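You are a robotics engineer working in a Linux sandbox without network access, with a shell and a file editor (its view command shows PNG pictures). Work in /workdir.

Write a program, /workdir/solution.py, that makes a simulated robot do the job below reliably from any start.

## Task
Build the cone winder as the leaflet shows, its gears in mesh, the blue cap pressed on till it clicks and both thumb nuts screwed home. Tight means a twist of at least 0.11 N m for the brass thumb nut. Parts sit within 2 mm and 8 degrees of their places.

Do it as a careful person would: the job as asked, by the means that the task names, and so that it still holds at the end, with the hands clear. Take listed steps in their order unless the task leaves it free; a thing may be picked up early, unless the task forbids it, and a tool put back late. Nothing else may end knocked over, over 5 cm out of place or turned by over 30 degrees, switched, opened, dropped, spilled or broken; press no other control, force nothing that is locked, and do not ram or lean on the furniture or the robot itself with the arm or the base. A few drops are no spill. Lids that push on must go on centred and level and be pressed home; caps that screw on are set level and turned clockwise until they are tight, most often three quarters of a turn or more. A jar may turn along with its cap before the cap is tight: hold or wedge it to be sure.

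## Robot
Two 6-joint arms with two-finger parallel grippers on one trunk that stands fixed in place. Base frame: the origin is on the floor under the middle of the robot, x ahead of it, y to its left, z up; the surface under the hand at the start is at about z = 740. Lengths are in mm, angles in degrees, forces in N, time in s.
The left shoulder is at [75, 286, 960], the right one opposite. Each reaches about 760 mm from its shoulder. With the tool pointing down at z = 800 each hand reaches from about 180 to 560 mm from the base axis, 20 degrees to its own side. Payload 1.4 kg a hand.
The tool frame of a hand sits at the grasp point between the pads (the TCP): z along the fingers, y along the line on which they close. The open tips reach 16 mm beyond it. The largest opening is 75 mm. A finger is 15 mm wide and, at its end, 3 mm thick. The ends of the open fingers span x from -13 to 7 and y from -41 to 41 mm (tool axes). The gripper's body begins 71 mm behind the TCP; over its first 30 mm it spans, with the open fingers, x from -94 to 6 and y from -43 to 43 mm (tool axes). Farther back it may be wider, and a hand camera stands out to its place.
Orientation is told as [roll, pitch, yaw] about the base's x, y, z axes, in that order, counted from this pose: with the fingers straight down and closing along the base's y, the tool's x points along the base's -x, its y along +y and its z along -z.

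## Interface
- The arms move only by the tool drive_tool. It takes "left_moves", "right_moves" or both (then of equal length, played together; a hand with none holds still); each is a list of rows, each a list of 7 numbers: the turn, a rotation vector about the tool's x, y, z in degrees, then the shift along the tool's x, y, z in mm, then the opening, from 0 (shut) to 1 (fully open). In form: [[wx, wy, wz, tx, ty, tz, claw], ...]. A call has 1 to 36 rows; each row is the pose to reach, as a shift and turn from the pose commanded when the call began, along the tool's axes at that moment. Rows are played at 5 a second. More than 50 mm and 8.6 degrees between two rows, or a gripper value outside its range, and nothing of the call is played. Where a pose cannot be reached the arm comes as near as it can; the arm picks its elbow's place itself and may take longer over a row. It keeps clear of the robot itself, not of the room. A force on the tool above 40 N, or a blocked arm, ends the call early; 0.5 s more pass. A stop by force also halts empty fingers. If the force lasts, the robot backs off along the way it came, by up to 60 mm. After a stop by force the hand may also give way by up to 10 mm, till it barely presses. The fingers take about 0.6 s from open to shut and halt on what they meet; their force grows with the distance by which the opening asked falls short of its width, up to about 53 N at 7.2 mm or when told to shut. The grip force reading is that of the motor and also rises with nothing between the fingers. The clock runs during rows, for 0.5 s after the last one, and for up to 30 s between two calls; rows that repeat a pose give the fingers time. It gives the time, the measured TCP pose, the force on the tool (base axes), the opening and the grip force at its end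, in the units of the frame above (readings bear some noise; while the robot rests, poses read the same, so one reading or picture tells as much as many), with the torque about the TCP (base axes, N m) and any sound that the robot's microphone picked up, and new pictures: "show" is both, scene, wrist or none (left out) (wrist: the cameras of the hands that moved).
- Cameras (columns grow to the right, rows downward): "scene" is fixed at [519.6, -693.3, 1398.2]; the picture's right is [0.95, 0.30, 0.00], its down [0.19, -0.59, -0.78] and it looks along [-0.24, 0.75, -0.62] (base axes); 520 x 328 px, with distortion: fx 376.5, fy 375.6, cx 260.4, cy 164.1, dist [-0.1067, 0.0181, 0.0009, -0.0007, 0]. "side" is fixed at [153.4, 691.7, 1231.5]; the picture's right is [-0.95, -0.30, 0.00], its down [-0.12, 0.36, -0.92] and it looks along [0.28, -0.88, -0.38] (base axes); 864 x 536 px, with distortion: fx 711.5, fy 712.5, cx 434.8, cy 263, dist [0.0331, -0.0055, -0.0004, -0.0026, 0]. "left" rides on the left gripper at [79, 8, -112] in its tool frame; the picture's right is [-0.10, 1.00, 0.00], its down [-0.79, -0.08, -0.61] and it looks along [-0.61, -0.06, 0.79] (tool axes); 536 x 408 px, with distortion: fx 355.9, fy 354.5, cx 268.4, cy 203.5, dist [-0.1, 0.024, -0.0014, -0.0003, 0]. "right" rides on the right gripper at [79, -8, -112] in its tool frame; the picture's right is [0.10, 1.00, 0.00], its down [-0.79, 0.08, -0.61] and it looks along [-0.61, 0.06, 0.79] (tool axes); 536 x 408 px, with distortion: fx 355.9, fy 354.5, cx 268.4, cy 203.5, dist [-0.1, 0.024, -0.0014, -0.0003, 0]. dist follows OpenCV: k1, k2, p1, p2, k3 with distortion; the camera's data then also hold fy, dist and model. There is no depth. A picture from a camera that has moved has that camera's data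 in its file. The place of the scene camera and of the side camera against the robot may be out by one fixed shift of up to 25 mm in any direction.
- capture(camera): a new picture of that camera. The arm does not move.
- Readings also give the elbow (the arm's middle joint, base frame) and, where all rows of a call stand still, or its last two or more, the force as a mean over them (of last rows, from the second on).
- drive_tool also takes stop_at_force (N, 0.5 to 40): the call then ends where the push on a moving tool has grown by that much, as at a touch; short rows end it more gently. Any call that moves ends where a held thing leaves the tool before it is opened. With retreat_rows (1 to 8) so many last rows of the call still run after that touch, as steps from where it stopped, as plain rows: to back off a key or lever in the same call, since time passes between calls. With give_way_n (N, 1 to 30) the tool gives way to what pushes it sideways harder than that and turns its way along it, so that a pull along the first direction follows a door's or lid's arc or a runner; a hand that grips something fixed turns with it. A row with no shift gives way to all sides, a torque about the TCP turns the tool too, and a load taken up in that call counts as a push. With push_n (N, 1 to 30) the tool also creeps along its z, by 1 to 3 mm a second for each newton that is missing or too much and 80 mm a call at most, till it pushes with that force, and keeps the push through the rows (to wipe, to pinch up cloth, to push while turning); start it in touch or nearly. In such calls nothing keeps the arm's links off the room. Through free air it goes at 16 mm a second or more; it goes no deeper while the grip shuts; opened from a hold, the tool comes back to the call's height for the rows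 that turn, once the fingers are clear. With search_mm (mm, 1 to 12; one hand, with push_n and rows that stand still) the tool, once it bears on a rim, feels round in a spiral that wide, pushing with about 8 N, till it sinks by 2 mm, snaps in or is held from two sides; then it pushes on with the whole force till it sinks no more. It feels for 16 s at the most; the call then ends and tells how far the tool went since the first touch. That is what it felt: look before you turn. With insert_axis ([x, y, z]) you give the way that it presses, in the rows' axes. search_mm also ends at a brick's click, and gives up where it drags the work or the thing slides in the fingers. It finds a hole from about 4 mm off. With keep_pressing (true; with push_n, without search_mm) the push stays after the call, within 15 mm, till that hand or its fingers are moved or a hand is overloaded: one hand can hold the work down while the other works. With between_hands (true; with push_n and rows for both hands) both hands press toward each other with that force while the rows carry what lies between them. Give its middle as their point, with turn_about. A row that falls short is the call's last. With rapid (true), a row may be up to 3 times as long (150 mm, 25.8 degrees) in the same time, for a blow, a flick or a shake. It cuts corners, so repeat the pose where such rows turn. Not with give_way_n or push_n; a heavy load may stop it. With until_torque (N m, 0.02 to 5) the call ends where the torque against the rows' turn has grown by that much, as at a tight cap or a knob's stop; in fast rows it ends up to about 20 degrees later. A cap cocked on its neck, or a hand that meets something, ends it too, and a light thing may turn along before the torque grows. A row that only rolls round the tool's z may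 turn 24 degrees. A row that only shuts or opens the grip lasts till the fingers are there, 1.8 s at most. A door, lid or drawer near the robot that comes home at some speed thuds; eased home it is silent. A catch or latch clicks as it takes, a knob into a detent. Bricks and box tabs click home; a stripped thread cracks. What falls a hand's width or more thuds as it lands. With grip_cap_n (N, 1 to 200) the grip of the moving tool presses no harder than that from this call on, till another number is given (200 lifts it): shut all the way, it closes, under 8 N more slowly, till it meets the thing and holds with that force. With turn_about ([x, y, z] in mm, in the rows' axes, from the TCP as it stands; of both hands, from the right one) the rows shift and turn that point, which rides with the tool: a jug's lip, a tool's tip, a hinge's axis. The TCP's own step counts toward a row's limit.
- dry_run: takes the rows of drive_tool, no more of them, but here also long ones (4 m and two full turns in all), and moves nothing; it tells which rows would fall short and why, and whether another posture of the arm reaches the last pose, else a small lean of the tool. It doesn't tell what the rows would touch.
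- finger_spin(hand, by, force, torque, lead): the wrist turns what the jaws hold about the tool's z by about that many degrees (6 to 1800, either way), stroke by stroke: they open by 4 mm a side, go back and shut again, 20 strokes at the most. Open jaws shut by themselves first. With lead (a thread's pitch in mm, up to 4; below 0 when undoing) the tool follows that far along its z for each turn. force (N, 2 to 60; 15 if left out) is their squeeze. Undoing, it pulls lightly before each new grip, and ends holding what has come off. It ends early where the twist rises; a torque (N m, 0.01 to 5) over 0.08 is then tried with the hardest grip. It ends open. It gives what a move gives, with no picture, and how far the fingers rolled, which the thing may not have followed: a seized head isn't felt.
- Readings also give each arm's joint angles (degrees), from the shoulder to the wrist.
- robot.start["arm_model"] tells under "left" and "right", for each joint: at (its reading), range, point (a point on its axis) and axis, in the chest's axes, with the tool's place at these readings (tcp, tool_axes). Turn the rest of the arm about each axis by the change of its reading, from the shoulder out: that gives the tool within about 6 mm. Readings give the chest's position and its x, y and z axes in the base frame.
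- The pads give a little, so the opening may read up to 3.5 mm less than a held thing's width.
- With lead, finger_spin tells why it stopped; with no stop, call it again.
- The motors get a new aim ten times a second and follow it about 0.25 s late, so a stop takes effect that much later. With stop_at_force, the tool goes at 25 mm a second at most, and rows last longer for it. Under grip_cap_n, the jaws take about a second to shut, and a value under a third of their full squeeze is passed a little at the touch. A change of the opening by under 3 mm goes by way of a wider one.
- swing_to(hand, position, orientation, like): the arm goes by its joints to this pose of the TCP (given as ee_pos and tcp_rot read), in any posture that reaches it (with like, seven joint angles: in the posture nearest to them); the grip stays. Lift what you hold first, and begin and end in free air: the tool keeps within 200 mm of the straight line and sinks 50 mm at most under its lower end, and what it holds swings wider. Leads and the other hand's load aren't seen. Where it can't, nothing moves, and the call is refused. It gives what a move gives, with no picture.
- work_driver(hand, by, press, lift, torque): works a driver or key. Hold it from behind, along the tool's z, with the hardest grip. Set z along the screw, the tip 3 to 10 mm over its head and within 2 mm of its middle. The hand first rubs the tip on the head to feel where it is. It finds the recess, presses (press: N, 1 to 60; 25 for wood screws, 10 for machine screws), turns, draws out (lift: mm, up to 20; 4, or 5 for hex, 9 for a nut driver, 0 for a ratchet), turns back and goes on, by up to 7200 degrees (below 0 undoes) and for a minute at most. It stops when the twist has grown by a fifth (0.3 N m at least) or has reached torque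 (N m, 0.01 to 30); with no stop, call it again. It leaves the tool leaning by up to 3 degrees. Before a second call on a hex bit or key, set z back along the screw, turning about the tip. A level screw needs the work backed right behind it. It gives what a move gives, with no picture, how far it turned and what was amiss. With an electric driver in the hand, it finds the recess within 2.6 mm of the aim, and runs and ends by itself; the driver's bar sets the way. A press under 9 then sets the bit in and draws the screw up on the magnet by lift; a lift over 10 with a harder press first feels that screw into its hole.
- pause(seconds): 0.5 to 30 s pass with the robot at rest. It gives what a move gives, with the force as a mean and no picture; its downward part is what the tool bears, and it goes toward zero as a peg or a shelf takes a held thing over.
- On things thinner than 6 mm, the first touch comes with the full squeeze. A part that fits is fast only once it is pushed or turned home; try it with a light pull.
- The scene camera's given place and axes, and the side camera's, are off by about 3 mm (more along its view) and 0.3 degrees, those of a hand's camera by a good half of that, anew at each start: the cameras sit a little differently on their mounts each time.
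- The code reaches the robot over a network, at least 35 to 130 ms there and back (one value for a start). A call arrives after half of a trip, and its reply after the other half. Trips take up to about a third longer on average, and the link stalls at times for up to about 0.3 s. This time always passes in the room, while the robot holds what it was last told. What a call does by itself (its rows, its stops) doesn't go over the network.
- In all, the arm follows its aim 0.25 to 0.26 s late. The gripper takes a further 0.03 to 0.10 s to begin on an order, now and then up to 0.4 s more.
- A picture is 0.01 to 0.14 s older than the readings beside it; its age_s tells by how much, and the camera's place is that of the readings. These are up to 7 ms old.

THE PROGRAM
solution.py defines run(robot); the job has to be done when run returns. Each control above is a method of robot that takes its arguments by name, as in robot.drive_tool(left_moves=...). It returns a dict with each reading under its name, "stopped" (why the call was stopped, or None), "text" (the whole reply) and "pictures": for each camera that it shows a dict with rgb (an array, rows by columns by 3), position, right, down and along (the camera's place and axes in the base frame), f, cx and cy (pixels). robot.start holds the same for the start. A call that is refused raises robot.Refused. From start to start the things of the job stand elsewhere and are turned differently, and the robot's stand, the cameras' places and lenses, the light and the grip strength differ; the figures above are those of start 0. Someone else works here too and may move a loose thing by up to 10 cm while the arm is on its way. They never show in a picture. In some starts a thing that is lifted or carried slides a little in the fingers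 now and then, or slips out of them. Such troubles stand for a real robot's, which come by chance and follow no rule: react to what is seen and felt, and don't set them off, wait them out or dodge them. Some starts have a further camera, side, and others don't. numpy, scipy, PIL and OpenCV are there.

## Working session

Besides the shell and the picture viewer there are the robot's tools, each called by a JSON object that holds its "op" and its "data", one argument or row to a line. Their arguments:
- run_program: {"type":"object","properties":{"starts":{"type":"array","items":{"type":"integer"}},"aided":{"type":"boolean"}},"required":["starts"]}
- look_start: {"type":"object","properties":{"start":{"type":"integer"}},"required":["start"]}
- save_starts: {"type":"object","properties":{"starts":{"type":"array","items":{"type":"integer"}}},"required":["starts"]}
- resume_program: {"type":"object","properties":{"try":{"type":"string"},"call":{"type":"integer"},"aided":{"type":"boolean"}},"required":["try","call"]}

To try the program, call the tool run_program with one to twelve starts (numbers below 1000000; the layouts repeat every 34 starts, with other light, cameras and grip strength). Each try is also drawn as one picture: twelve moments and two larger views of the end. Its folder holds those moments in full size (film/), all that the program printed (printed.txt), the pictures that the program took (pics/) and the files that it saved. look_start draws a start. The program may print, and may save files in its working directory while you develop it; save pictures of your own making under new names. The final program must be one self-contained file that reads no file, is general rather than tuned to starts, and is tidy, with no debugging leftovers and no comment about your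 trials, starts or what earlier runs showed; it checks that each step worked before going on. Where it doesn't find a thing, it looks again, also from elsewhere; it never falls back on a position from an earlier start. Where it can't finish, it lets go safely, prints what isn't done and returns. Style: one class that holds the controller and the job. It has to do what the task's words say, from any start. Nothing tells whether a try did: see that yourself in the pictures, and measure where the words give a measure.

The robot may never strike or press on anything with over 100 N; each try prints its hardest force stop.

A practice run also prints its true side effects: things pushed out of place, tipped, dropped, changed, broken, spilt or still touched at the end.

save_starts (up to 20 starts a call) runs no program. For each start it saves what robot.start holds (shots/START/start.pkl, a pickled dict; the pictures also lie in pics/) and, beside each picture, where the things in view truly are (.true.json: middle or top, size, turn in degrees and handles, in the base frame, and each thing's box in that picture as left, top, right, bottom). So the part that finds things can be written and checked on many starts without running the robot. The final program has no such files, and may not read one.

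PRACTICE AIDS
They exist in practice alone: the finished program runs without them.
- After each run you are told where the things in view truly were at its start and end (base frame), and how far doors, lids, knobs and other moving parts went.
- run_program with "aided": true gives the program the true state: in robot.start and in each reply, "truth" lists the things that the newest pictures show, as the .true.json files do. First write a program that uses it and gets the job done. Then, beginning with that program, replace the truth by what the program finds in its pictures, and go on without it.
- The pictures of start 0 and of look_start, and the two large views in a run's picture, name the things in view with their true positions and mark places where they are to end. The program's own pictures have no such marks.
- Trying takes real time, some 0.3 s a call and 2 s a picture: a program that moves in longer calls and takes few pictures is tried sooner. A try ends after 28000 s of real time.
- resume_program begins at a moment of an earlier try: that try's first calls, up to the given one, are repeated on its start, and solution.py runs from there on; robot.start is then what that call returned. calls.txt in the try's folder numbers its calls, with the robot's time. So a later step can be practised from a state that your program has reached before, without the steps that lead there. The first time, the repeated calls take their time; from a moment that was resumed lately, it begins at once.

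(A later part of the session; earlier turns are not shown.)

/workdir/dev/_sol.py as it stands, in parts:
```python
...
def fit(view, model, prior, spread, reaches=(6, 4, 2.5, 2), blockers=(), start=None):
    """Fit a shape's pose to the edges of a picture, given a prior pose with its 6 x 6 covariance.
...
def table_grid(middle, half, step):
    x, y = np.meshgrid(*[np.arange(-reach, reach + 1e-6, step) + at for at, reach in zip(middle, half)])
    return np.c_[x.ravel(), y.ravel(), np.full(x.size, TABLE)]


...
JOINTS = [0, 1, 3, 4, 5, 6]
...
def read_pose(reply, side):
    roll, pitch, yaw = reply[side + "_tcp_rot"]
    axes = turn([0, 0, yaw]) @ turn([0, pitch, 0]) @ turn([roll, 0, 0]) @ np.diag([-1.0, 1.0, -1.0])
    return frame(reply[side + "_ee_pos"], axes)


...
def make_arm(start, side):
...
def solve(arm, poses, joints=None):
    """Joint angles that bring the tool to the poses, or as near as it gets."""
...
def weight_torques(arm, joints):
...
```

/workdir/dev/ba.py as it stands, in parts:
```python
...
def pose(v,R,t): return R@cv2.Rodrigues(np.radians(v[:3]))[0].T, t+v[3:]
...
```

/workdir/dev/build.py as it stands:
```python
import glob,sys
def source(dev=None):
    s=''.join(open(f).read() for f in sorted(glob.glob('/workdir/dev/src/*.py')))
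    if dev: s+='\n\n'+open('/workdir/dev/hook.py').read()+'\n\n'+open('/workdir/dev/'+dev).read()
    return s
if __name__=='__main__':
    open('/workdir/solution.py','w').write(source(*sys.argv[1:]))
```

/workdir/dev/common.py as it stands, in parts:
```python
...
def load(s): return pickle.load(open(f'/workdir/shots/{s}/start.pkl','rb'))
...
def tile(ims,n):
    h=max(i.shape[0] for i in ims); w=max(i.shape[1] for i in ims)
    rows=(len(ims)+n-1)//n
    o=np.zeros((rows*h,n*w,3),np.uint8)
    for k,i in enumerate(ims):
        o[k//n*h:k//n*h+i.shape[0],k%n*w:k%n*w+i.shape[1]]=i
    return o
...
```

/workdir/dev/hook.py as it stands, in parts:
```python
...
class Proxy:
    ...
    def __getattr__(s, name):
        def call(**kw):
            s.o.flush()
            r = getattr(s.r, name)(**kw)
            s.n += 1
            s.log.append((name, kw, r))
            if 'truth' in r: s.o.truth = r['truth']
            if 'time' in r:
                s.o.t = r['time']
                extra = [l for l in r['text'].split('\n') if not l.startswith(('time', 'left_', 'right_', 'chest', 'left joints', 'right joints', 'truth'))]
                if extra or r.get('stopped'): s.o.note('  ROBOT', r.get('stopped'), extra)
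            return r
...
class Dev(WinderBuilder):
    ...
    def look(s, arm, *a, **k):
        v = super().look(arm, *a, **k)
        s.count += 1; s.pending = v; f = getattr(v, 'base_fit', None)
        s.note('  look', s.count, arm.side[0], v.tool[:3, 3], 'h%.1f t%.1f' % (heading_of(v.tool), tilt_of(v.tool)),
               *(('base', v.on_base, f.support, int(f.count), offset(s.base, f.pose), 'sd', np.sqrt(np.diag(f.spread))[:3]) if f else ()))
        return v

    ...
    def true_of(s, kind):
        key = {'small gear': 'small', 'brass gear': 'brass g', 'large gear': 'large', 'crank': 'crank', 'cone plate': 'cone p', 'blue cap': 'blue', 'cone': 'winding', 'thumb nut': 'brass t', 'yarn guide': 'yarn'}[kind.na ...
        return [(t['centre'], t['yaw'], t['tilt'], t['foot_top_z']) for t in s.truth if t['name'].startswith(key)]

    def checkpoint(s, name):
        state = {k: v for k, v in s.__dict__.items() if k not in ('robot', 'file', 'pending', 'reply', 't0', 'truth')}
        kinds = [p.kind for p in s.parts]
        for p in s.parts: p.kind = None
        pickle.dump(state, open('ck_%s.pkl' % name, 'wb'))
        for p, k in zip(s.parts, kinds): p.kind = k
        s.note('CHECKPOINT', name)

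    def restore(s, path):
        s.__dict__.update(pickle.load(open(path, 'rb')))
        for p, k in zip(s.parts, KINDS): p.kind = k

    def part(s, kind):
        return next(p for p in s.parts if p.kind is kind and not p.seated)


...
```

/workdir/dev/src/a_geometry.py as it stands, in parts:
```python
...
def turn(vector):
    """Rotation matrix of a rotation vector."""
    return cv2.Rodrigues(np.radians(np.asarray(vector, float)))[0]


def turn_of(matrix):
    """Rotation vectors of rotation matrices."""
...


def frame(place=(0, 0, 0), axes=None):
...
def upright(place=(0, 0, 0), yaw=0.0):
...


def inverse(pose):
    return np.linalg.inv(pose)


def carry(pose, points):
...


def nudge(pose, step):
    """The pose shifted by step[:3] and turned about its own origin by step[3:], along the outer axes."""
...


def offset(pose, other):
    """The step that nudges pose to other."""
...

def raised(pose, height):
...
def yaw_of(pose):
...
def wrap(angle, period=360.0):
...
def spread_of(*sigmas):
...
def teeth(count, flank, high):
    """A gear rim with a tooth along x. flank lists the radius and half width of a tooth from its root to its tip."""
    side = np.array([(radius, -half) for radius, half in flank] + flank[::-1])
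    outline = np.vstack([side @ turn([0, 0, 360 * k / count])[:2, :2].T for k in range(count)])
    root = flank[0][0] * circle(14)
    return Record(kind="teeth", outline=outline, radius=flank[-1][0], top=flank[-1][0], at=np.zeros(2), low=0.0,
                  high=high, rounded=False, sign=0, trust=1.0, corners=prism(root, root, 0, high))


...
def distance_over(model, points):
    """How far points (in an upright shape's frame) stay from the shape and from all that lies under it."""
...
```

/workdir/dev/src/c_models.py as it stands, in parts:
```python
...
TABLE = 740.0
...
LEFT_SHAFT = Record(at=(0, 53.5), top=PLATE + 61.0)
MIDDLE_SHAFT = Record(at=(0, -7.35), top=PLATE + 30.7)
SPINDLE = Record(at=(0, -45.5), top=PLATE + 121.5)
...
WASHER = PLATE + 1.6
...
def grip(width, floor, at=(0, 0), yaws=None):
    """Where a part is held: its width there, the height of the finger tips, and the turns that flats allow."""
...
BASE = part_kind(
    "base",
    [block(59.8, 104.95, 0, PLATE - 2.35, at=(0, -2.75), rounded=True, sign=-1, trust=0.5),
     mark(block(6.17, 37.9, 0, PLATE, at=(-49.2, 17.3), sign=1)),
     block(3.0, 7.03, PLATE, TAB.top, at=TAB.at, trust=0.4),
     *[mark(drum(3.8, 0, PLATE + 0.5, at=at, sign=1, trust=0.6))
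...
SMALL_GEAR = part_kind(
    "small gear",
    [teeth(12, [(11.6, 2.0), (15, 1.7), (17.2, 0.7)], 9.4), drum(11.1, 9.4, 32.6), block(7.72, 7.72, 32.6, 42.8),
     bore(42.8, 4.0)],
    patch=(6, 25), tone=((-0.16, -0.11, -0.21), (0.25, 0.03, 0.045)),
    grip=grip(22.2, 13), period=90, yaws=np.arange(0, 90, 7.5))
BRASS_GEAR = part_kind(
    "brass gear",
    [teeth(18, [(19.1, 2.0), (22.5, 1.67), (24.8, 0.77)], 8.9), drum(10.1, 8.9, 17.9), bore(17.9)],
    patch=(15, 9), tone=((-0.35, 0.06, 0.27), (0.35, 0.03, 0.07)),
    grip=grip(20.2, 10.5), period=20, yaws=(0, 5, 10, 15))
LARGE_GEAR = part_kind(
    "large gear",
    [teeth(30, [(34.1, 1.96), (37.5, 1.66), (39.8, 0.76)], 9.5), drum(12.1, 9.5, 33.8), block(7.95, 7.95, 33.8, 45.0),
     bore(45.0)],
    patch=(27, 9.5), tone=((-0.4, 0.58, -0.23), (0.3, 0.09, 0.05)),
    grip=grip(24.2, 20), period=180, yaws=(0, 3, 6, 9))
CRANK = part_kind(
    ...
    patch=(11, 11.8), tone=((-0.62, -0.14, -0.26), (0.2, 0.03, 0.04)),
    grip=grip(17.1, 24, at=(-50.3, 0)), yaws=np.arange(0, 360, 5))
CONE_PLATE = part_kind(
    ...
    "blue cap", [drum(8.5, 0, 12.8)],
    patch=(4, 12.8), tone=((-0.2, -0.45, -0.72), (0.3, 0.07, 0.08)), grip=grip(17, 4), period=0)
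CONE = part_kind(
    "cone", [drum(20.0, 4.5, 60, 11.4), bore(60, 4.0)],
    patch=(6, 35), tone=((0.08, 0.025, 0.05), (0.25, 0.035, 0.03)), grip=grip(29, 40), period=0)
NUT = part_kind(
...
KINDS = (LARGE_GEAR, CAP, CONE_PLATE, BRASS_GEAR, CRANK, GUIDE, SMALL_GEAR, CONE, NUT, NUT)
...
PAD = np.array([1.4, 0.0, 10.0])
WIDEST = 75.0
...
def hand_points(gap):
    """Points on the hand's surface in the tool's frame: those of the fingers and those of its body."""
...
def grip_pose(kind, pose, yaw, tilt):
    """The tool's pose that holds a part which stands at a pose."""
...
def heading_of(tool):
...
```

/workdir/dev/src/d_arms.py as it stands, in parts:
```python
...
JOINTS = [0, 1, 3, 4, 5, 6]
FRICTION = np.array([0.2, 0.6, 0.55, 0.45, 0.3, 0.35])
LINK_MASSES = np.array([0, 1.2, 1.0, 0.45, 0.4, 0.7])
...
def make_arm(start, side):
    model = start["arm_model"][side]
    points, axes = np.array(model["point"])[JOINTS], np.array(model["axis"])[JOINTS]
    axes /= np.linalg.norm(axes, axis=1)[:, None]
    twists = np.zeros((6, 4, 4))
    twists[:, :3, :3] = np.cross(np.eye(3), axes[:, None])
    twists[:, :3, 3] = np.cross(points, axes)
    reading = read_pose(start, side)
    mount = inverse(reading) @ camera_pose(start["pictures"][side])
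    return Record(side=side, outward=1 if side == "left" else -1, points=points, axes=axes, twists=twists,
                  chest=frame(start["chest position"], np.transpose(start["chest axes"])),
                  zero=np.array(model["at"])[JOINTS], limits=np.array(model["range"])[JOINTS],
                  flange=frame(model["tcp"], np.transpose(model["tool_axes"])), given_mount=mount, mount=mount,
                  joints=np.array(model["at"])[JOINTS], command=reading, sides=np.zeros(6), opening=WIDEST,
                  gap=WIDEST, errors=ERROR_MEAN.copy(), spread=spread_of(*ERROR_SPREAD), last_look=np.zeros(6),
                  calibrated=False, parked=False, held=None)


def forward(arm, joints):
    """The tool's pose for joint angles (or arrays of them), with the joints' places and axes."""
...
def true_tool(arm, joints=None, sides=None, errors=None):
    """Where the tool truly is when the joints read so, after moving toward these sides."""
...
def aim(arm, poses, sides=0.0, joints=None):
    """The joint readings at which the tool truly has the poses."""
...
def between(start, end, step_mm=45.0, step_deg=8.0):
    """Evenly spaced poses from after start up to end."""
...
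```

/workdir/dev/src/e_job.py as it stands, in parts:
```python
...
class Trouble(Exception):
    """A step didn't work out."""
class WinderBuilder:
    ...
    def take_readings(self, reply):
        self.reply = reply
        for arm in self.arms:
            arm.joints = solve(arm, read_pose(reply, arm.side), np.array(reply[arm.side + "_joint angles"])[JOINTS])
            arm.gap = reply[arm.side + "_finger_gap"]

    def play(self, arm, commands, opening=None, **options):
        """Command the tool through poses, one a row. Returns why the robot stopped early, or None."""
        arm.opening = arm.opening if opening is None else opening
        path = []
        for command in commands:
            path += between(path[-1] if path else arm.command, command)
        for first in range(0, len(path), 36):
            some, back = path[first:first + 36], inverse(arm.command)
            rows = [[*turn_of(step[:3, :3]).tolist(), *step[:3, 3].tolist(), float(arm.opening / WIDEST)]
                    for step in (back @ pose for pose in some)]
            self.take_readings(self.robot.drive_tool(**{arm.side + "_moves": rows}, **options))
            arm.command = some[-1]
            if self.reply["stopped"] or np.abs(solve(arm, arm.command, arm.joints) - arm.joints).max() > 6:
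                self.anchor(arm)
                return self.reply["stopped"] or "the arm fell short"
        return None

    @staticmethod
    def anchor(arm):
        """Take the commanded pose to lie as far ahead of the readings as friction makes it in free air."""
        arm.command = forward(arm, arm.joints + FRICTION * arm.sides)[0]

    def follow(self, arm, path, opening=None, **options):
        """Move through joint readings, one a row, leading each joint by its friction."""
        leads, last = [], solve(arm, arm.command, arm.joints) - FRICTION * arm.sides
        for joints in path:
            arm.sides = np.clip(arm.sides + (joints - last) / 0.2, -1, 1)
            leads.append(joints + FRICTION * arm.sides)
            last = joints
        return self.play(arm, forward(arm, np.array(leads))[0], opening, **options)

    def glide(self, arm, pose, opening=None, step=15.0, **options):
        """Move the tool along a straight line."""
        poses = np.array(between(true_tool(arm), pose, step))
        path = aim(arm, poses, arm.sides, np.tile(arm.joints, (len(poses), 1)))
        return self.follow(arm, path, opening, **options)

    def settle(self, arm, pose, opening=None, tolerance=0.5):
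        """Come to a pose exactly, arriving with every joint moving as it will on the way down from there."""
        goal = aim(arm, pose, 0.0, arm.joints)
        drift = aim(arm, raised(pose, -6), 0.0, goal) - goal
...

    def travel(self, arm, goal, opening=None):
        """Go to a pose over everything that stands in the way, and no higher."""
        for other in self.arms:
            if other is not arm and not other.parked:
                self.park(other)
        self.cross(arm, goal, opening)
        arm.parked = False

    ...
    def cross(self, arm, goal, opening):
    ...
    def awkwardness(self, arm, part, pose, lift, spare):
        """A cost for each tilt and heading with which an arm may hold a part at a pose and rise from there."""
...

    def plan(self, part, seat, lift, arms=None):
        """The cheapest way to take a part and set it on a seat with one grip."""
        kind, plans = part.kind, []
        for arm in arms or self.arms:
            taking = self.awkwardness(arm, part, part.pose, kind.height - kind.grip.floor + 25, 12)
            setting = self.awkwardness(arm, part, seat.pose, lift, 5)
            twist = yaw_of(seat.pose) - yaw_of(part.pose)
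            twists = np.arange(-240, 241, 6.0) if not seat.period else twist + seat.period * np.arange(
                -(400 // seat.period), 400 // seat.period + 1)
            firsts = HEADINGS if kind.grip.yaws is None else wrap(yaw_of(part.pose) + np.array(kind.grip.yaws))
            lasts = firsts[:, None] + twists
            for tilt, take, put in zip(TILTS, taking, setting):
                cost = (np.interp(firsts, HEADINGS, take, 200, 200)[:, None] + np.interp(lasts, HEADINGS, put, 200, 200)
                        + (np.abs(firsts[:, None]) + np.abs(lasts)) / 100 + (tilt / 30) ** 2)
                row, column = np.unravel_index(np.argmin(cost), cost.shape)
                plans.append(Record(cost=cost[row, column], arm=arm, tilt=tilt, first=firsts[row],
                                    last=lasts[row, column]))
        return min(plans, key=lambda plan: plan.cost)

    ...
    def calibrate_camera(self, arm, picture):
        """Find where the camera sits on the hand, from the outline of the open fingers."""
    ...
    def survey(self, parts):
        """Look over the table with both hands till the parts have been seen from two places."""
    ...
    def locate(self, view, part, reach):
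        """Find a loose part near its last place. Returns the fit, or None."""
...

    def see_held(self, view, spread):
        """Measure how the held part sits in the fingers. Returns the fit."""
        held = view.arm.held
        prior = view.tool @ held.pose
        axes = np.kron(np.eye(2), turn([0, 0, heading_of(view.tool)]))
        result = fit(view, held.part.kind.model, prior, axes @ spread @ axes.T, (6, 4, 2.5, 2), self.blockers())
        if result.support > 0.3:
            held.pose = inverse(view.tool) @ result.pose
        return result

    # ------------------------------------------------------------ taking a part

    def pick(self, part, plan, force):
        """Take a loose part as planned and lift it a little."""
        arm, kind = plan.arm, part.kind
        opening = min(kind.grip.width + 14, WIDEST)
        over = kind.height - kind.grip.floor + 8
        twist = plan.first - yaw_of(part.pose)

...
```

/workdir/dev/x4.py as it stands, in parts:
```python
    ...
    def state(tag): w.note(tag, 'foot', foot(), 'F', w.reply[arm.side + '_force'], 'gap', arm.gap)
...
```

```bash
cd /workdir/dev; cat > lag3.py <<'E'
from lib import *
R='/workdir/runs/'
start,l6=pickle.load(open(R+'006_start0/log.pkl','rb'))
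l9=pickle.load(open(R+'009_start0/log.pkl','rb'))[1]; l10=pickle.load(open(R+'010_start0/log.pkl','rb'))[1]
def seq(log,side='right'):
    arm=make_arm(start,side); cmd=read_pose(start,side); q=arm.joints; c=q; out=[]
    for n,(name,kw,r) in enumerate(log):
        if name!='drive_tool' or side+'_moves' not in kw: continue
        c0=cmd; cs=[c]
        for row in kw[side+'_moves']:
            cmd=c0@frame(row[3:6],turn(row[:3])); cs.append(solve(arm,cmd,cs[-1]))
        q1=solve(arm,read_pose(r,side),np.array(r[side+'_joint angles'])[JOINTS])
        out.append((n+1,np.array(cs),q,q1)); q=q1; c=cs[-1]
    return arm,out
for name,log in (('6',l6[:38]),('10',l6[:15]+l10)):
    arm,o=seq(log)
    for n,cs,q0,q1 in o:
        print(name,n,len(cs)-1,'lag',np.round(cs[-1]-q1,1),'moved',np.round(q1-q0,1),'last',np.round(cs[-1]-cs[-2],1),'tq',np.round(weight_torques(arm,q1)[1:4],1))
E
python lag3.py | cut -c1-190
```

```text
6 2 6 lag [ 0.2  0.9 -1.  -0.2  0.4 -0.4] moved [  4.9  28.1 -22.  -11.1   0.4 -21.6] last [ 1.   5.7 -4.5 -2.2  0.1 -4.4] tq [9.4 5.3 0.3]
6 4 10 lag [-0.4 -0.9  0.7 -0.1  0.3 -0.2] moved [-48.9 -24.5  28.6  -0.    1.1 -13.5] last [-5.4 -2.7  3.2  0.   0.1 -1.5] tq [6.  5.2 0.1]
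6 10 7 lag [ 0.1  0.4 -0.2 -0.5  0.4  0.1] moved [39.8  7.7 -1.  -1.8 -0.3 13. ] last [ 6.6  1.3 -0.2 -0.3  0.   2.1] tq [6.9 5.  0. ]
6 12 5 lag [-0.3  0.4 -0.1 -0.4  0.2 -0.2] moved [-10.8  11.  -19.7  -1.8   0.6  -0.5] last [-2.7  2.7 -4.8 -0.4  0.1 -0.2] tq [8.7 5.4 0.3]
6 14 8 lag [ 0.4 -0.7  0.5 -0.1  0.3  0.4] moved [38.9 -6.9 12.5 -0.2 -0.  10.8] last [ 5.6 -1.   1.8  0.   0.   1.5] tq [7.6 5.2 0.2]
6 16 10 lag [-0.4 -0.5  0.9 -0.9  0.4  0.4] moved [-24.1  -3.2  34.8 -60.2  10.6   7.9] last [-2.7 -0.3  3.9 -6.7  1.2  0.9] tq [6.9 4.9 0.9]
6 18 6 lag [ 0.5  0.6  0.7 -0.8  0.8  0.5] moved [-0.3  2.7  2.5 -5.1 -0.4 -0. ] last [0. 0. 0. 0. 0. 0.] tq [7.  4.7 0.9]
6 19 6 lag [ 0.4  0.8  0.2 -0.3  0.6  0.6] moved [ 0.5 -0.2  0.6 -0.9  0.6  0.1] last [0. 0. 0. 0. 0. 0.] tq [7.  4.6 0.9]
6 20 6 lag [ 0.6  0.3  0.7 -0.4  0.6  0.7] moved [-0.3  0.6 -1.   0.7 -0.1 -0.1] last [0. 0. 0. 0. 0. 0.] tq [7.1 4.7 0.9]
6 21 6 lag [ 0.5  0.5  0.3 -0.1  0.6  0.7] moved [ 0.3 -0.7  0.9 -0.4 -0.   0.2] last [0. 0. 0. 0. 0. 0.] tq [7.  4.6 0.9]
6 22 4 lag [ 0.1  0.7  0.1 -0.   0.5  0.4] moved [ 0.2  4.8  1.6 -6.3  0.1  0.1] last [-0.   1.3  0.3 -1.5 -0.  -0. ] tq [7.2 4.2 0.9]
6 24 1 lag [ 0.2  0.2  0.2 -0.   0.2  0.2] moved [-0.1  0.4 -0.1 -0.   0.3  0.2] last [0. 0. 0. 0. 0. 0.] tq [7.2 4.2 0.9]
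6 25 3 lag [ 0.2 -1.1 -0.5 -0.   0.4  0.2] moved [ 0.3 -3.1 -1.6  5.6  0.2  0.5] last [ 0.  -1.2 -0.5  1.6  0.   0. ] tq [7.1 4.5 0.9]
6 27 7 lag [ 0.  -1.  -0.7  0.1  0.8  0.3] moved [ 22.3 -10.6 -21.5  36.9   9.   20.5] last [ 3.7 -1.8 -3.6  6.   1.5  3.4] tq [6.9 5.7 0.8]
6 29 5 lag [-0.1  0.3 -1.1  0.4 -0.  -0. ] moved [-11.   17.7 -22.6   1.7  -4.1 -10.7] last [-2.8  4.3 -5.6  0.3 -1.  -2.7] tq [9.4 5.9 0.9]
6 30 6 lag [ 0.3  0.3 -0.1 -0.4  0.6  0.4] moved [ 0.2  0.2  0.6 -0.7  0.1  0.4] last [0. 0. 0. 0. 0. 0.] tq [9.5 5.9 0.9]
6 31 6 lag [ 0.2 -0.1  0.3 -0.9  0.7  0.5] moved [-0.  -0.2 -0.4  0.1  0.  -0.3] last [0. 0. 0. 0. 0. 0.] tq [9.5 5.9 0.9]
6 32 6 lag [ 0.4  0.  -0.  -0.6  1.   0.6] moved [-0.2 -0.5  0.6 -0.7 -0.2  0. ] last [0. 0. 0. 0. 0. 0.] tq [9.4 5.9 0.9]
6 34 6 lag [ 0.3  0.   0.  -0.7  0.4  0.3] moved [ 0.7 -0.8  3.4 -3.6  2.   0.2] last [0. 0. 0. 0. 0. 0.] tq [9.3 5.9 0.9]
6 35 6 lag [ 0.4  0.1  0.7 -1.1  0.8  0.5] moved [-0.2 -0.  -0.6  0.4 -1.  -0.4] last [0. 0. 0. 0. 0. 0.] tq [9.3 5.9 0.9]
6 36 6 lag [ 0.3 -0.1  0.5 -0.8  0.6  0.2] moved [ 0.1  0.2  0.8 -0.7  0.6  0.6] last [0. 0. 0. 0. 0. 0.] tq [9.3 5.9 0.9]
6 37 6 lag [ 0.2  0.1  0.2 -0.9  0.7  0.3] moved [ 0.1 -0.4  0.1  0.4 -0.3 -0.5] last [0. 0. 0. 0. 0. 0.] tq [9.2 5.9 0.9]
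6 38 4 lag [ 0.   0.2  0.2 -1.1  0.4  0.1] moved [ 0.   0.6  1.1 -1.6  0.3  0.4] last [-0.   0.1  0.3 -0.4 -0.  -0. ] tq [9.3 5.8 0.9]
10 2 6 lag [ 0.2  0.9 -1.  -0.2  0.4 -0.4] moved [  4.9  28.1 -22.  -11.1   0.4 -21.6] last [ 1.   5.7 -4.5 -2.2  0.1 -4.4] tq [9.4 5.3 0.3]
10 4 10 lag [-0.4 -0.9  0.7 -0.1  0.3 -0.2] moved [-48.9 -24.5  28.6  -0.    1.1 -13.5] last [-5.4 -2.7  3.2  0.   0.1 -1.5] tq [6.  5.2 0.1]
10 10 7 lag [ 0.1  0.4 -0.2 -0.5  0.4  0.1] moved [39.8  7.7 -1.  -1.8 -0.3 13. ] last [ 6.6  1.3 -0.2 -0.3  0.   2.1] tq [6.9 5.  0. ]
10 12 5 lag [-0.3  0.4 -0.1 -0.4  0.2 -0.2] moved [-10.8  11.  -19.7  -1.8   0.6  -0.5] last [-2.7  2.7 -4.8 -0.4  0.1 -0.2] tq [8.7 5.4 0.3]
10 14 8 lag [ 0.4 -0.7  0.5 -0.1  0.3  0.4] moved [38.9 -6.9 12.5 -0.2 -0.  10.8] last [ 5.6 -1.   1.8  0.   0.   1.5] tq [7.6 5.2 0.2]
10 16 9 lag [-0.3 -0.4  0.7 -0.9  0.4  0.3] moved [-25.2  -0.4  29.4 -52.9   8.5   7.9] last [-3.2 -0.   3.7 -6.7  1.1  1. ] tq [7.4 5.  0.8]
10 18 6 lag [ 0.3  0.7  0.4 -0.4  0.6  0.5] moved [-0.1  2.5  2.4 -4.9 -0.2 -0.2] last [0. 0. 0. 0. 0. 0.] tq [7.4 4.7 0.8]
10 19 5 lag [ 0.2  0.9  0.  -0.3  0.5  0.2] moved [ 0.2  6.1  2.6 -8.7  0.4  0.3] last [ 0.   1.3  0.3 -1.7  0.1  0. ] tq [7.7 4.2 0.8]
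10 21 1 lag [ 0.1  0.8 -0.  -0.1  0.4  0.3] moved [ 0.1  0.1  0.1 -0.1  0.1 -0. ] last [0. 0. 0. 0. 0. 0.] tq [7.7 4.2 0.8]
10 22 3 lag [ 0.2 -1.1 -1.   0.4  0.2  0.2] moved [ 0.1 -2.8 -0.7  4.6  0.3  0.3] last [ 0.  -1.1 -0.5  1.5  0.   0. ] tq [7.5 4.4 0.8]
10 24 7 lag [-0.  -1.1 -1.3  0.5  0.5  0.2] moved [ 21.8 -10.8 -19.5  34.7   7.7  20.6] last [ 3.6 -1.9 -3.3  5.8  1.3  3.4] tq [7.3 5.6 0.7]
10 26 5 lag [-0.3 -0.3  0.3 -0.4 -0.1 -0.1] moved [-10.3  18.9 -26.3   4.6  -3.4 -10.2] last [-2.6  4.4 -6.3  0.9 -0.9 -2.5] tq [10.   5.8  0.7]
10 28 4 lag [-0.3 -0.3  0.7 -0.6 -0.5 -0.4] moved [-0.3  0.1  2.7 -2.8 -0.   0.1] last [-0.   0.   0.2 -0.2 -0.  -0. ] tq [9.9 5.7 0.7]
10 29 5 lag [-0.3 -0.3  0.1 -0.  -0.4 -0.2] moved [-0.2 -0.8  2.6 -2.9 -0.6 -0.3] last [ 0.   0.4  0.3 -0.4  0.   0. ] tq [9.8 5.7 0.8]
10 30 5 lag [-0.2 -1.3 -0.9  0.1 -0.3 -0.2] moved [-0.2 -0.8 -3.3  4.7 -0.   0. ] last [-0.  -0.1 -0.7  0.8 -0.  -0. ] tq [9.8 5.8 0.8]
10 32 4 lag [-0.2  0.2  0.5 -0.9  0.  -0.2] moved [-0.   0.6  0.1 -1.9 -0.3 -0. ] last [ 0.   0.   0.2 -0.2  0.   0. ] tq [9.9 5.8 0.8]
10 33 5 lag [-0.3  0.7 -0.  -0.9  0.6 -0.2] moved [ 0.   0.3  2.5 -2.1  0.3  0. ] last [-0.   0.1  0.3 -0.4 -0.  -0. ] tq [9.9 5.7 0.8]
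10 34 5 lag [-0.  -0.9 -1.5  0.5  0.9  0.2] moved [ 0.1 -0.9 -2.1  3.2  0.   0.2] last [ 0.  -0.1 -0.7  0.8  0.   0. ] tq [9.8 5.8 0.8]
10 36 4 lag [ 0.3 -0.5  0.  -0.6  0.6  0.3] moved [ 0.3  0.1  1.1 -1.5  0.6  0.4] last [-0.   0.2  0.2 -0.2 -0.  -0. ] tq [9.8 5.8 0.8]
10 37 5 lag [ 0.2  0.2  0.3 -0.4 -0.2  0. ] moved [ 0.3  0.1  1.8 -2.3  0.1 -0. ] last [-0.   0.2  0.3 -0.4 -0.  -0. ] tq [9.8 5.8 0.8]
10 38 5 lag [-0.  -1.4 -0.9  0.3 -0.5 -0.3] moved [-0.1  0.1 -3.8  4.3 -0.1 -0.2] last [ 0.  -0.1 -0.7  0.8  0.   0. ] tq [9.8 5.8 0.8]
10 40 4 lag [-0.  -0.  -0.2 -0.6 -0.  -0.2] moved [ 0.1  0.1  1.5 -1.7 -0.9  0. ] last [ 0.   0.2  0.2 -0.2  0.   0. ] tq [9.8 5.8 0.8]
10 41 5 lag [ 0.   0.7  0.7 -1.4  0.5  0. ] moved [-0.1  0.2  0.5 -1.2  0.5  0. ] last [-0.   0.1  0.3 -0.4 -0.  -0. ] tq [9.9 5.8 0.8]
10 42 10 lag [ 0.  -0.4  0.4  0.2  0.1  0.2] moved [ 0.2 -1.1  1.9 -2.2  0.4  0.2] last [ 0.5 -0.2  0.3 -0.   0.2  0.6] tq [9.7 5.8 0.8]
10 43 10 lag [ 0.2 -0.9  1.1  0.1  0.3  0.5] moved [ 0.   0.1 -0.1 -0.  -0.3 -0.2] last [ 0.6 -0.2  0.4 -0.   0.4  0.7] tq [9.8 5.8 0.8]
10 44 10 lag [ 0.2 -0.8  1.   0.3  0.4  0.3] moved [ 0.  -0.4  0.7 -0.5 -0.1  0.1] last [ 0.6 -0.3  0.5 -0.1  0.5  0.7] tq [9.7 5.8 0.8]
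10 45 10 lag [ 0.5 -1.   0.7  0.1  0.3  0.4] moved [-0.3 -0.1  0.8  0.1  0.2 -0. ] last [ 0.7 -0.4  0.6 -0.1  0.6  0.7] tq [9.7 5.8 0.8]
10 46 5 lag [ 0.1 -1.  -0.6 -0.3  0.1 -0.2] moved [-0.3  0.9 -5.6  6.1  0.  -0.3] last [ 0.  -0.1 -0.7  0.8  0.   0. ] tq [9.8 5.8 0.8]
10 48 4 lag [-0.4 -0.3  0.2 -0.7 -0.1 -0.4] moved [-0.   0.   2.7 -3.3 -0.7 -0.3] last [ 0.   0.2  0.2 -0.2  0.   0. ] tq [9.8 5.8 0.8]
10 49 5 lag [-0.4  0.1  0.1 -0.3  0.3 -0.3] moved [-0.4  0.7  1.6 -1.9 -0.1 -0.2] last [-0.   0.1  0.3 -0.4 -0.  -0. ] tq [9.8 5.7 0.8]
10 50 5 lag [ 0.  -1.5 -0.6 -0.2  0.6  0.1] moved [ 0.2 -0.  -4.1  5.   0.1  0.4] last [ 0.  -0.1 -0.7  0.8  0.   0. ] tq [9.9 5.8 0.8]
10 52 4 lag [ 0.2 -0.5  0.1 -0.6  0.6  0.1] moved [ 0.6 -0.7  2.5 -3.   0.8  0.5] last [-0.   0.2  0.2 -0.2 -0.  -0. ] tq [9.8 5.8 0.8]
10 53 5 lag [ 0.1  0.4  1.2 -1.6  0.2 -0. ] moved [ 0.2  0.3  0.2 -0.5 -0.  -0.1] last [-0.   0.1  0.3 -0.4 -0.  -0. ] tq [9.8 5.8 0.8]
10 54 10 lag [ 0.  -0.6  0.9 -0.1  0.   0.5] moved [ 0.2 -1.1  1.9 -2.   0.1 -0.4] last [ 0.5 -0.2  0.3 -0.   0.2  0.6] tq [9.7 5.8 0.8]
10 55 10 lag [ 0.  -0.7  0.8  0.4  0.1  0.4] moved [-0.  -0.3  0.6 -0.7 -0.1  0.1] last [ 0.6 -0.2  0.4 -0.   0.4  0.7] tq [9.7 5.8 0.8]
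10 56 10 lag [ 0.1 -0.8  1.   0.   0.4  0.2] moved [-0.1 -0.3  0.3  0.2 -0.2  0.2] last [ 0.6 -0.3  0.5 -0.1  0.5  0.7] tq [9.6 5.8 0.8]
10 57 10 lag [ 0.3 -0.9  0.9  0.3  0.1  0.3] moved [-0.2 -0.2  0.6 -0.5  0.5 -0.1] last [ 0.7 -0.4  0.6 -0.1  0.6  0.7] tq [9.6 5.8 0.8]
10 58 5 lag [-0.1 -0.9 -0.8 -0.2 -0.1 -0.2] moved [-0.3  1.4 -5.9  6.4 -0.1 -0.6] last [ 0.  -0.1 -0.7  0.8  0.   0. ] tq [9.8 5.8 0.8]
10 60 4 lag [-0.2  0.5  0.  -0.5 -0.2  0.2] moved [-0.1  1.2  0.9 -2.5 -0.8  0.5] last [ 0.   0.   0.2 -0.2  0.   0. ] tq [9.9 5.8 0.8]
10 61 5 lag [-0.3  0.9  1.2 -1.8  0.1  0.1] moved [-0.   0.2  0.3 -0.2  0.1 -0. ] last [-0.   0.1  0.3 -0.4 -0.  -0. ] tq [9.9 5.8 0.8]
10 62 10 lag [-0.1 -0.4  1.3 -0.6  0.3  0.3] moved [ 0.2 -1.   1.5 -1.7  0.1  0. ] last [ 0.5 -0.2  0.3 -0.   0.2  0.6] tq [9.8 5.8 0.8]
10 63 10 lag [ 0.1 -0.3  0.9  0.5  0.   0.4] moved [ 0.2 -0.4  0.9 -1.3  0.2 -0.1] last [ 0.6 -0.2  0.4 -0.   0.3  0.7] tq [9.8 5.8 0.8]
10 64 10 lag [ 0.2 -0.5  1.2  0.4  0.3  0.6] moved [-0.  -0.1  0.2 -0.1 -0.1 -0.1] last [ 0.6 -0.3  0.5 -0.1  0.5  0.7] tq [9.8 5.8 0.8]
10 65 10 lag [ 0.2 -0.4  0.9  0.8  0.4  0.4] moved [-0.  -0.5  0.8 -0.6 -0.   0.2] last [ 0.7 -0.4  0.6 -0.1  0.6  0.7] tq [9.7 5.8 0.8]
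10 66 5 lag [ 0.1 -0.8 -1.1  0.2  0.4  0.1] moved [-0.2  1.1 -4.4  6.2 -0.  -0.1] last [ 0.  -0.1 -0.7  0.8  0.   0. ] tq [9.8 5.8 0.8]
10 68 4 lag [-0.4  0.2  0.6 -1.   0.1 -0.5] moved [-0.2  0.2  0.8 -1.9  0.1 -0.4] last [-0.   0.2  0.2 -0.2 -0.  -0. ] tq [9.8 5.8 0.8]
10 69 5 lag [-0.4  0.2  0.7 -1.2  0.3 -0.5] moved [-0.5  1.   2.1 -2.1 -0.8 -0.3] last [-0.   0.1  0.3 -0.4 -0.  -0. ] tq [9.9 5.7 0.8]
10 70 5 lag [ 0.1 -1.3 -0.2 -0.6  0.4  0.1] moved [ 0.2 -0.6 -3.2  4.3  0.   0.4] last [ 0.  -0.1 -0.7  0.8  0.   0. ] tq [9.9 5.8 0.8]
10 72 4 lag [ 0.2 -0.5  0.2 -0.7  0.5 -0.1] moved [ 0.3 -1.3  3.8 -3.9  1.1  0.2] last [-0.   0.2  0.2 -0.2 -0.  -0. ] tq [9.7 5.8 0.8]
10 73 5 lag [ 0.2  0.6  0.9 -1.1  0.  -0.4] moved [ 0.1  0.1  0.2 -0.8 -0.1 -0.2] last [-0.   0.1  0.3 -0.4 -0.  -0. ] tq [9.7 5.8 0.8]
10 74 10 lag [ 0.2 -1.5  0.7  0.3  0.2  0.3] moved [ 0.1 -0.2  1.8 -2.  -0.2 -0.4] last [ 0.5 -0.2  0.3 -0.   0.2  0.7] tq [9.7 5.8 0.8]
10 75 5 lag [ 0.1 -0.8 -0.7 -0.1  0.1  0. ] moved [ 0.   0.1 -5.3  6.2  0.1  0.5] last [ 0.  -0.1 -0.7  0.8  0.   0. ] tq [9.8 5.8 0.8]
10 77 4 lag [ 0.1  0.2  0.6 -1.2  0.1  0.1] moved [-0.1  1.1  1.3 -2.  -0.1 -0.1] last [-0.   0.   0.2 -0.2 -0.  -0. ] tq [9.8 5.8 0.8]
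10 78 5 lag [-0.   0.3  0.1 -0.7  0.1  0.2] moved [ 0.   0.1  2.4 -2.7  0.2  0.1] last [-0.   0.1  0.3 -0.4 -0.  -0. ] tq [9.8 5.7 0.8]
10 79 5 lag [-0.1 -1.3 -0.9  0.   0.1  0.1] moved [ 0.  -0.4 -3.2  4.1  0.   0.1] last [ 0.  -0.1 -0.7  0.8  0.   0. ] tq [9.8 5.8 0.8]
```

```bash
cd /workdir/dev; python - <<'E'
s=open('src/e_job.py').read()
a=s.index('    def play(self'); b=s.index('    def travel(self')
s=s[:a]+'''    def play(self, arm, commands, opening=None, **options):
        """Command the tool through poses, one a row. Returns why the robot stopped early, or None."""
        arm.opening = arm.opening if opening is None else opening
        path = []
        for command in commands:
            path += between(path[-1] if path else arm.command, command)
        for first in range(0, len(path), 36):
            some, back = path[first:first + 36], inverse(arm.command)
            rows = [[*turn_of(step[:3, :3]).tolist(), *step[:3, 3].tolist(), float(arm.opening / WIDEST)]
                    for step in (back @ pose for pose in some)]
            self.take_readings(self.robot.drive_tool(**{arm.side + "_moves": rows}, **options))
            arm.command = some[-1]
            if self.reply["stopped"]:
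                arm.command, arm.sag = read_pose(self.reply, arm.side), np.zeros(6)
                return self.reply["stopped"]
        return None

    def follow(self, arm, path, opening=None, touching=False, **options):
        """Move through joint readings, one a row, leading each joint by its friction and its sag."""
        leads, last = [], arm.joints
        for joints in path:
            arm.sides = np.clip(arm.sides + (joints - last) / 0.2, -1, 1)
            leads.append(joints + FRICTION * arm.sides + arm.sag)
            last = joints
        stopped = self.play(arm, forward(arm, np.array(leads))[0], opening, **options)
        if not (touching or stopped):
            arm.sag = arm.sag + np.clip(last - arm.joints, -1, 1) / 2
        return stopped

    def trace(self, arm, poses, **options):
        """Move the tool through poses, one a row."""
        return self.follow(arm, aim(arm, np.array(poses), arm.sides, np.tile(arm.joints, (len(poses), 1))), **options)

    def glide(self, arm, pose, step=10.0, **options):
        """Move the tool along a straight line, easing into its end."""
        start = true_tool(arm)
        poses = [start, *between(start, pose, step)]
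        return self.trace(arm, [*poses[1:-1], nudge(pose, offset(pose, poses[-2]) / 3), pose], **options)

    def settle(self, arm, pose, tolerance=1.2):
        """Come to a pose in free air, and try again while the arm comes to rest beside it."""
        for _ in range(3):
            if self.glide(arm, pose):
                raise Trouble(f"the {arm.side} hand was held up")
            if np.linalg.norm(offset(true_tool(arm), pose)[:3] * [1, 1, 0.4]) < tolerance:
                break

    def grasp(self, arm, opening, force=200):
        """Move the fingers only."""
        self.play(arm, [arm.command], opening, grip_cap_n=force)

'''+s[b:]
a=s.index('    # ------------------------------------------------------------ taking a part')
s=s[:a]+'''    def see_seated(self, arm, part, seat, yaws=(0,)):
        """Look whether a part sits on its seat, and note how it is turned there."""
        view, model = self.look(arm), part.kind.model
        blockers = self.blockers(part)
        spread = spread_of(0.7, 0.7, 1.5, 0.4, 0.4, 3)
        fits = [fit(view, model, raised(seat, lift) @ upright(yaw=yaw), spread, (4, 2.5, 2), blockers)
                for yaw in yaws for lift in (0, 5, 10)]
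        best = max(fits, key=lambda result: result.support)
        self.note("seated", part.kind.name, best.support, best.count, offset(seat, best.pose), self.true_of(part.kind))
        part.pose = upright(seat[:3, 3], yaw_of(best.pose))
        return best.support > 0.35 and best.pose[2, 3] < seat[2, 3] + 2.5

    # ------------------------------------------------------------ taking a part

    def reach_for(self, part, seat):
        """Bring an open hand over a loose part, in a way that suits its seat. Returns the plan."""
        kind = part.kind
        for _ in range(5):
            if part.pose is None:
                self.survey([part])
            if part.pose is None:
                raise Trouble(f"the {kind.name} wasn't found")
            plan = self.plan(part, seat)
            self.note("plan", kind.name, plan.arm.side, plan.tilt, plan.first, plan.last, plan.cost)
            over = raised(grip_pose(kind, part.pose, plan.first, plan.tilt), kind.height - kind.grip.floor + 25)
            self.travel(plan.arm, over, min(kind.grip.width + 14, WIDEST))
            before, found = part.pose, self.locate(self.look(plan.arm), part, 25)
            part.pose = found and found.pose
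            if found:
                twist = wrap(yaw_of(found.pose) - yaw_of(before), seat.period) if seat.period else 0.0
                self.note("located", found.support, offset(before, found.pose), self.true_of(kind))
                if abs(twist) < 11 and np.linalg.norm(offset(before, found.pose)[:2]) < 8:
                    plan.first += twist if kind.grip.yaws else 0.0
                    return plan
        raise Trouble(f"the {kind.name} didn't stay in its place")

    def pick(self, part, seat):
        """Take a loose part and lift it a little. Returns the plan."""
        plan, kind = self.reach_for(part, seat), part.kind
        arm, target = plan.arm, grip_pose(kind, part.pose, plan.first, plan.tilt)
        self.settle(arm, raised(target, kind.height - kind.grip.floor + 6), 2.0)
        self.glide(arm, raised(target, 2), step=8)
        self.settle(arm, target, 1.5)
        view = self.look(arm)
        found = fit(view, kind.model, part.pose, spread_of(2, 2, 0.7, 0.2, 0.2, 2), (6, 4, 2.5, 2), self.blockers(part))
        part.pose = found.pose
        self.note("at grip", found.support, offset(view.tool, grip_pose(kind, part.pose, plan.first, plan.tilt)))
        self.grasp(arm, 0)
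        held = inverse(view.tool) @ part.pose
        arm.held = Record(part=part, pose=frame((0, -carry(held, [*kind.grip.at, kind.grip.floor + 6])[1], 0)) @ held)
        self.glide(arm, raised(true_tool(arm), 20), step=8)
        self.see_held(self.look(arm))
        return plan

    # ------------------------------------------------------------ setting a part

    @staticmethod
    def load(arm):
        """The pose of the part that an arm holds."""
        return true_tool(arm) @ arm.held.pose

    @staticmethod
    def tool_at(arm, pose, height=None):
        """The tool's pose that holds its part at a pose, or over it at a height above the table."""
        return raised(pose, 0 if height is None else TABLE + height - pose[2, 3]) @ inverse(arm.held.pose)

    def bring(self, plan, seat):
        """Carry the held part over its seat. Returns the pose there that suits the hand best."""
        arm, goal = plan.arm, seat.pose
        twist = wrap(plan.last - heading_of(self.tool_at(arm, goal)))
        goal = goal @ upright(yaw=twist - wrap(twist, seat.period) if seat.period else twist)
        if plan.tilt > 27:
            self.travel(arm, self.tool_at(arm, goal, seat.top + 14) @ frame((110, 0, -60)))
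            self.see_held(self.look(arm))
        self.travel(arm, self.tool_at(arm, goal, seat.top + 14))
        self.see_held(self.look(arm))
        return goal

    def lower(self, arm, goal, height, step=6.0, **options):
        """Move the held part along the upright through a pose to a height. Returns the height that it reached."""
        start = self.load(arm)[2, 3] - TABLE
        levels = np.linspace(start, height, int(abs(height - start) / step) + 2)
        self.trace(arm, [self.tool_at(arm, goal, level) for level in (*levels[1:-1], (levels[-2] + 2 * height) / 3, height)],
                   touching=True, **options)
        self.note("  lowered to", height, offset(raised(goal, TABLE + height - goal[2, 3]), self.load(arm)), self.reply[arm.side + "_force"], arm.gap)
        return self.load(arm)[2, 3] - TABLE

    def find_hole(self, arm, goal, top, catch=2.2):
        """Lower the held part past a tip. After each miss, aim where the hole is then most likely."""
        spots = table_grid((0, 0), (6, 6), 0.5)[:, :2]
        near = np.square(spots[:, None] - spots).sum(2)
        odds = (1 + np.square(spots).sum(1) / 8) ** -2.5
        for attempt in range(12):
            spot = spots[np.argmax(np.exp(-near / (2 * (catch ** 2 / 2 + 1))) @ odds)]
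            aimed = frame((*spot, 0)) @ goal
            self.settle(arm, self.tool_at(arm, aimed, top + 4), 1.5)
            self.note("  over", spot, offset(raised(goal, TABLE + top - goal[2, 3]), self.load(arm)))
            if self.lower(arm, aimed, top - 7, 3) < top - 3.5:
                return
            odds *= 1 - 0.9 * np.exp(-np.square(np.square(spots - offset(goal, self.load(arm))[:2]).sum(1) / catch ** 2))
            self.lower(arm, aimed, top + 8)
            if attempt % 2:
                self.see_held(self.look(arm))
        raise Trouble(f"the {arm.held.part.kind.name} didn't find its place")

    def let_go(self, arm, pose):
        """Open the fingers round a part that is to rest at a pose, and rise clear of it."""
        part = arm.held.part
        self.grasp(arm, part.kind.grip.width + 9)
        arm.held, part.pose = None, pose
        self.glide(arm, raised(true_tool(arm), part.kind.height - part.kind.grip.floor + 12))

    def seat(self, at, height, top, yaw=0.0, period=0, drop=0.0):
        """A place on the base. top is the height that a part must clear, drop how far over the place it may be let go."""
        return Record(pose=self.base @ upright((*at, height), yaw), period=period, top=top, drop=drop)

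    def part(self, kind):
        return next(part for part in self.parts if part.kind is kind)

    # ------------------------------------------------------------ the steps of the leaflet

    def set_small_gear(self):
        part, seat = self.part(SMALL_GEAR), self.seat(SPINDLE.at, WASHER, SPINDLE.top, drop=36)
        plan = self.pick(part, seat)
        arm, goal = plan.arm, self.bring(plan, seat)
        self.find_hole(arm, goal, seat.top)
        self.slide_down(arm, goal, seat)
        self.let_go(arm, goal)
        self.see_seated(arm, part, goal, (-10, 0, 10))

    def slide_down(self, arm, goal, seat):
        """Lower a part along its shaft as far as the palm allows, in a grip so light that it can right itself."""
        heights = goal[2, 3] - TABLE + np.arange(0, seat.drop + 1, 2.0)
        body = hand_points(0)[1]
        room = [distance_over(BASE.model, carry(inverse(self.base) @ self.tool_at(arm, goal, height), body)).min()
                for height in heights]
        self.grasp(arm, 0, 10)
        self.lower(arm, goal, next(iter(heights[np.array(room) > 6]), heights[-1]), 8)

    def set_meshing_gear(self, kind, shaft, partner, period):
        """Set a gear on its shaft, with its teeth between those of a gear that is there."""
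        part, other = self.part(kind), self.part(partner)
        count, other_count = kind.model.solids[0].count, partner.model.solids[0].count
        seat = self.seat(shaft.at, WASHER, shaft.top, period=period)
        toward = np.degrees(np.arctan2(*(other.pose - seat.pose)[1::-1, 3]))
        plan = self.pick(part, seat)
        arm, goal = plan.arm, self.bring(plan, seat)
        meshing = toward - (180 - (toward + 180 - yaw_of(other.pose)) * other_count) / count
        twist = wrap(meshing - yaw_of(goal), 360 / count)
        self.find_hole(arm, goal @ upright(yaw=twist), seat.top)
        for share in (0, 1 / 3, -1 / 3, 1 / 6, -1 / 6, 1 / 2, 0, 1 / 4, -1 / 4):
            aimed = goal @ upright(yaw=twist + share * 360 / count)
            self.lower(arm, aimed, WASHER + 13)
            if self.lower(arm, aimed, WASHER + 1, 3) < WASHER + 5:
                break
        else:
            raise Trouble(f"the {kind.name} didn't mesh")
        goal = goal if kind is LARGE_GEAR else aimed
        self.lower(arm, goal, WASHER - 1)
        self.let_go(arm, goal)
        self.see_seated(arm, part, goal)

    def note(self, *things):
        pass

    def begin(self):
        for arm in self.arms:
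            self.calibrate_camera(arm, self.robot.start["pictures"][arm.side])
        self.survey(self.parts)


def run(robot):
    WinderBuilder(robot).build()
'''
s=s.replace('''    def see_held(self, view, spread):
        """Measure how the held part sits in the fingers. Returns the fit."""
        held = view.arm.held
        prior = view.tool @ held.pose
        axes = np.kron(np.eye(2), turn([0, 0, heading_of(view.tool)]))
        result = fit(view, held.part.kind.model, prior, axes @ spread @ axes.T, (6, 4, 2.5, 2), self.blockers())
        if result.support > 0.3:
            held.pose = inverse(view.tool) @ result.pose
        return result
''','''    def see_held(self, view):
        """Measure how the held part sits in the fingers, between which it may slide and swing."""
        held = view.arm.held
        prior = view.tool @ held.pose
        about = np.kron(np.eye(2), turn([0, 0, heading_of(view.tool)]))
        about[:3, 3:] = np.radians(np.cross(about[3:, 3:].T, prior[:3, 3] - carry(view.tool, PAD))).T
        spread = about @ spread_of(0.8, 0.5, 0.8, 0.6, 2, 2) @ about.T
        result = fit(view, held.part.kind.model, prior, spread, (6, 4, 2.5, 2), self.blockers())
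        self.note("held", view.arm.gap, result.support, result.count, offset(prior, result.pose), offset(np.eye(4), result.pose), self.true_of(held.part.kind))
        if result.support > 0.3:
            held.pose = inverse(view.tool) @ result.pose
        return result
''')
s=s.replace('''    def plan(self, part, seat, lift, arms=None):''','''    def plan(self, part, seat):''').replace("for arm in arms or self.arms:","for arm in self.arms:")
s=s.replace("setting = self.awkwardness(arm, part, seat.pose, lift, 5)","release = raised(seat.pose, seat.drop)\n            setting = self.awkwardness(arm, part, release, TABLE + seat.top + 14 - release[2, 3], 5)")
open('src/e_job.py','w').write(s)
s=open('src/d_arms.py').read()
s=s.replace("sides=np.zeros(6), opening","sides=np.zeros(6), sag=np.zeros(6), opening").replace("[0.2, 0.6, 0.55, 0.45, 0.3, 0.35]","[0.22, 0.65, 0.55, 0.4, 0.3, 0.27]")
open('src/d_arms.py','w').write(s)
s=open('src/a_geometry.py').read()
s=s.replace('return Record(kind="teeth", outline','return Record(kind="teeth", count=count, outline')
open('src/a_geometry.py','w').write(s)
s=open('src/c_models.py').read()
s=s.replace("grip=grip(24.2, 20)","grip=grip(24.2, 13)").replace("grip=grip(17.1, 24,","grip=grip(17.1, 14,").replace("grip=grip(29, 40)","grip=grip(40, 3)").replace("grip=grip(17, 4)","grip=grip(17, 3)")
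open('src/c_models.py','w').write(s)
s=open('hook.py').read()
s=s.replace('''    def part(s, kind):
        return next(p for p in s.parts if p.kind is kind and not p.seated)
''','')
s=s.replace("s.note('  ROBOT', r.get('stopped'), extra)","s.o.note('  ROBOT', extra)").replace("s.o.note('  ROBOT', r.get('stopped'), extra)","s.o.note('  ROBOT', extra)")
s=s.replace("""        for p, k in zip(s.parts, KINDS): p.kind = k
""","""        for p, k in zip(s.parts, KINDS): p.kind = k
        s.robot.n = s.calls if 'calls' in s.__dict__ else 0
""").replace("""        kinds = [p.kind for p in s.parts]
""","""        kinds = [p.kind for p in s.parts]; state['calls'] = s.robot.n
""")
open('hook.py','w').write(s)
E
cat > x5.py <<'E'
def experiment(w):
    w.begin(); w.checkpoint('survey')
    w.set_small_gear(); w.checkpoint('small')
    w.set_meshing_gear(BRASS_GEAR, MIDDLE_SHAFT, SMALL_GEAR, 20); w.checkpoint('brass')
    w.set_meshing_gear(LARGE_GEAR, LEFT_SHAFT, BRASS_GEAR, 90); w.checkpoint('large')
E
python build.py x5.py; cat planall.py
```

```text
from lib import *
import sys,time
B=pickle.load(open('bases.pkl','rb')); B={s:np.array([min((466.5,517,567.5),key=lambda v:abs(v-b[0])),min((-27,-77,-127),key=lambda v:abs(v-b[1]))]) for s,b in B.items()}
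B.update({4:(567.5,-27),12:(517,-27),24:(567.5,-27),29:(517,-27)})
class R: pass
def world(s):
    r=R(); r.start=load(s); w=WinderBuilder(r); w.base=upright((*B[s],740)); T=[t for t in truth(s) if t['name'] in KINDS]
    for p in w.parts:
        t=next(t for t in T if KINDS[t['name']] is p.kind); T.remove(t); p.pose=truepose(t)
    return w
if __name__=='__main__':
  for s in map(int,sys.argv[1:]):
    w=world(s); P=lambda k:next(p for p in w.parts if p.kind is k and not p.seated); t0=time.time(); out=[]
    for k,seat,top in ((SMALL_GEAR,w.seat(SPINDLE.at,WASHER),SPINDLE.top),(BRASS_GEAR,w.seat(MIDDLE_SHAFT.at,WASHER,0,20),MIDDLE_SHAFT.top),(LARGE_GEAR,w.seat(LEFT_SHAFT.at,WASHER,0,90),LEFT_SHAFT.top),
        (CRANK,w.seat(LEFT_SHAFT.at,WASHER+33.8,-90,360),LEFT_SHAFT.top),(CAP,w.seat(MIDDLE_SHAFT.at,WASHER+18),MIDDLE_SHAFT.top),(CONE_PLATE,w.seat(SPINDLE.at,WASHER+32.6,10,90),SPINDLE.top),(CONE,w.seat(SPINDLE.at,WASHER+44.8),SPINDLE.top),
        (NUT,w.seat(LEFT_SHAFT.at,WASHER+45.8),LEFT_SHAFT.top),(NUT,w.seat(SPINDLE.at,WASHER+104.8),SPINDLE.top),(GUIDE,w.seat(TAB.at,PLATE,90,180),TAB.top)):
        p=P(k); pl=w.plan(p,seat,740+top-seat.pose[2,3]+20); p.pose=seat.pose; p.seated=True
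        out.append('%s %s%2.0f %4.0f %4.0f %5.1f'%(k.name[:7],pl.arm.side[0],pl.tilt,pl.first,pl.last,pl.cost))
    print(s,B[s],'%.0fs'%(time.time()-t0),'\n   '+' | '.join(out[:5])+'\n   '+' | '.join(out[5:]),flush=True)
```

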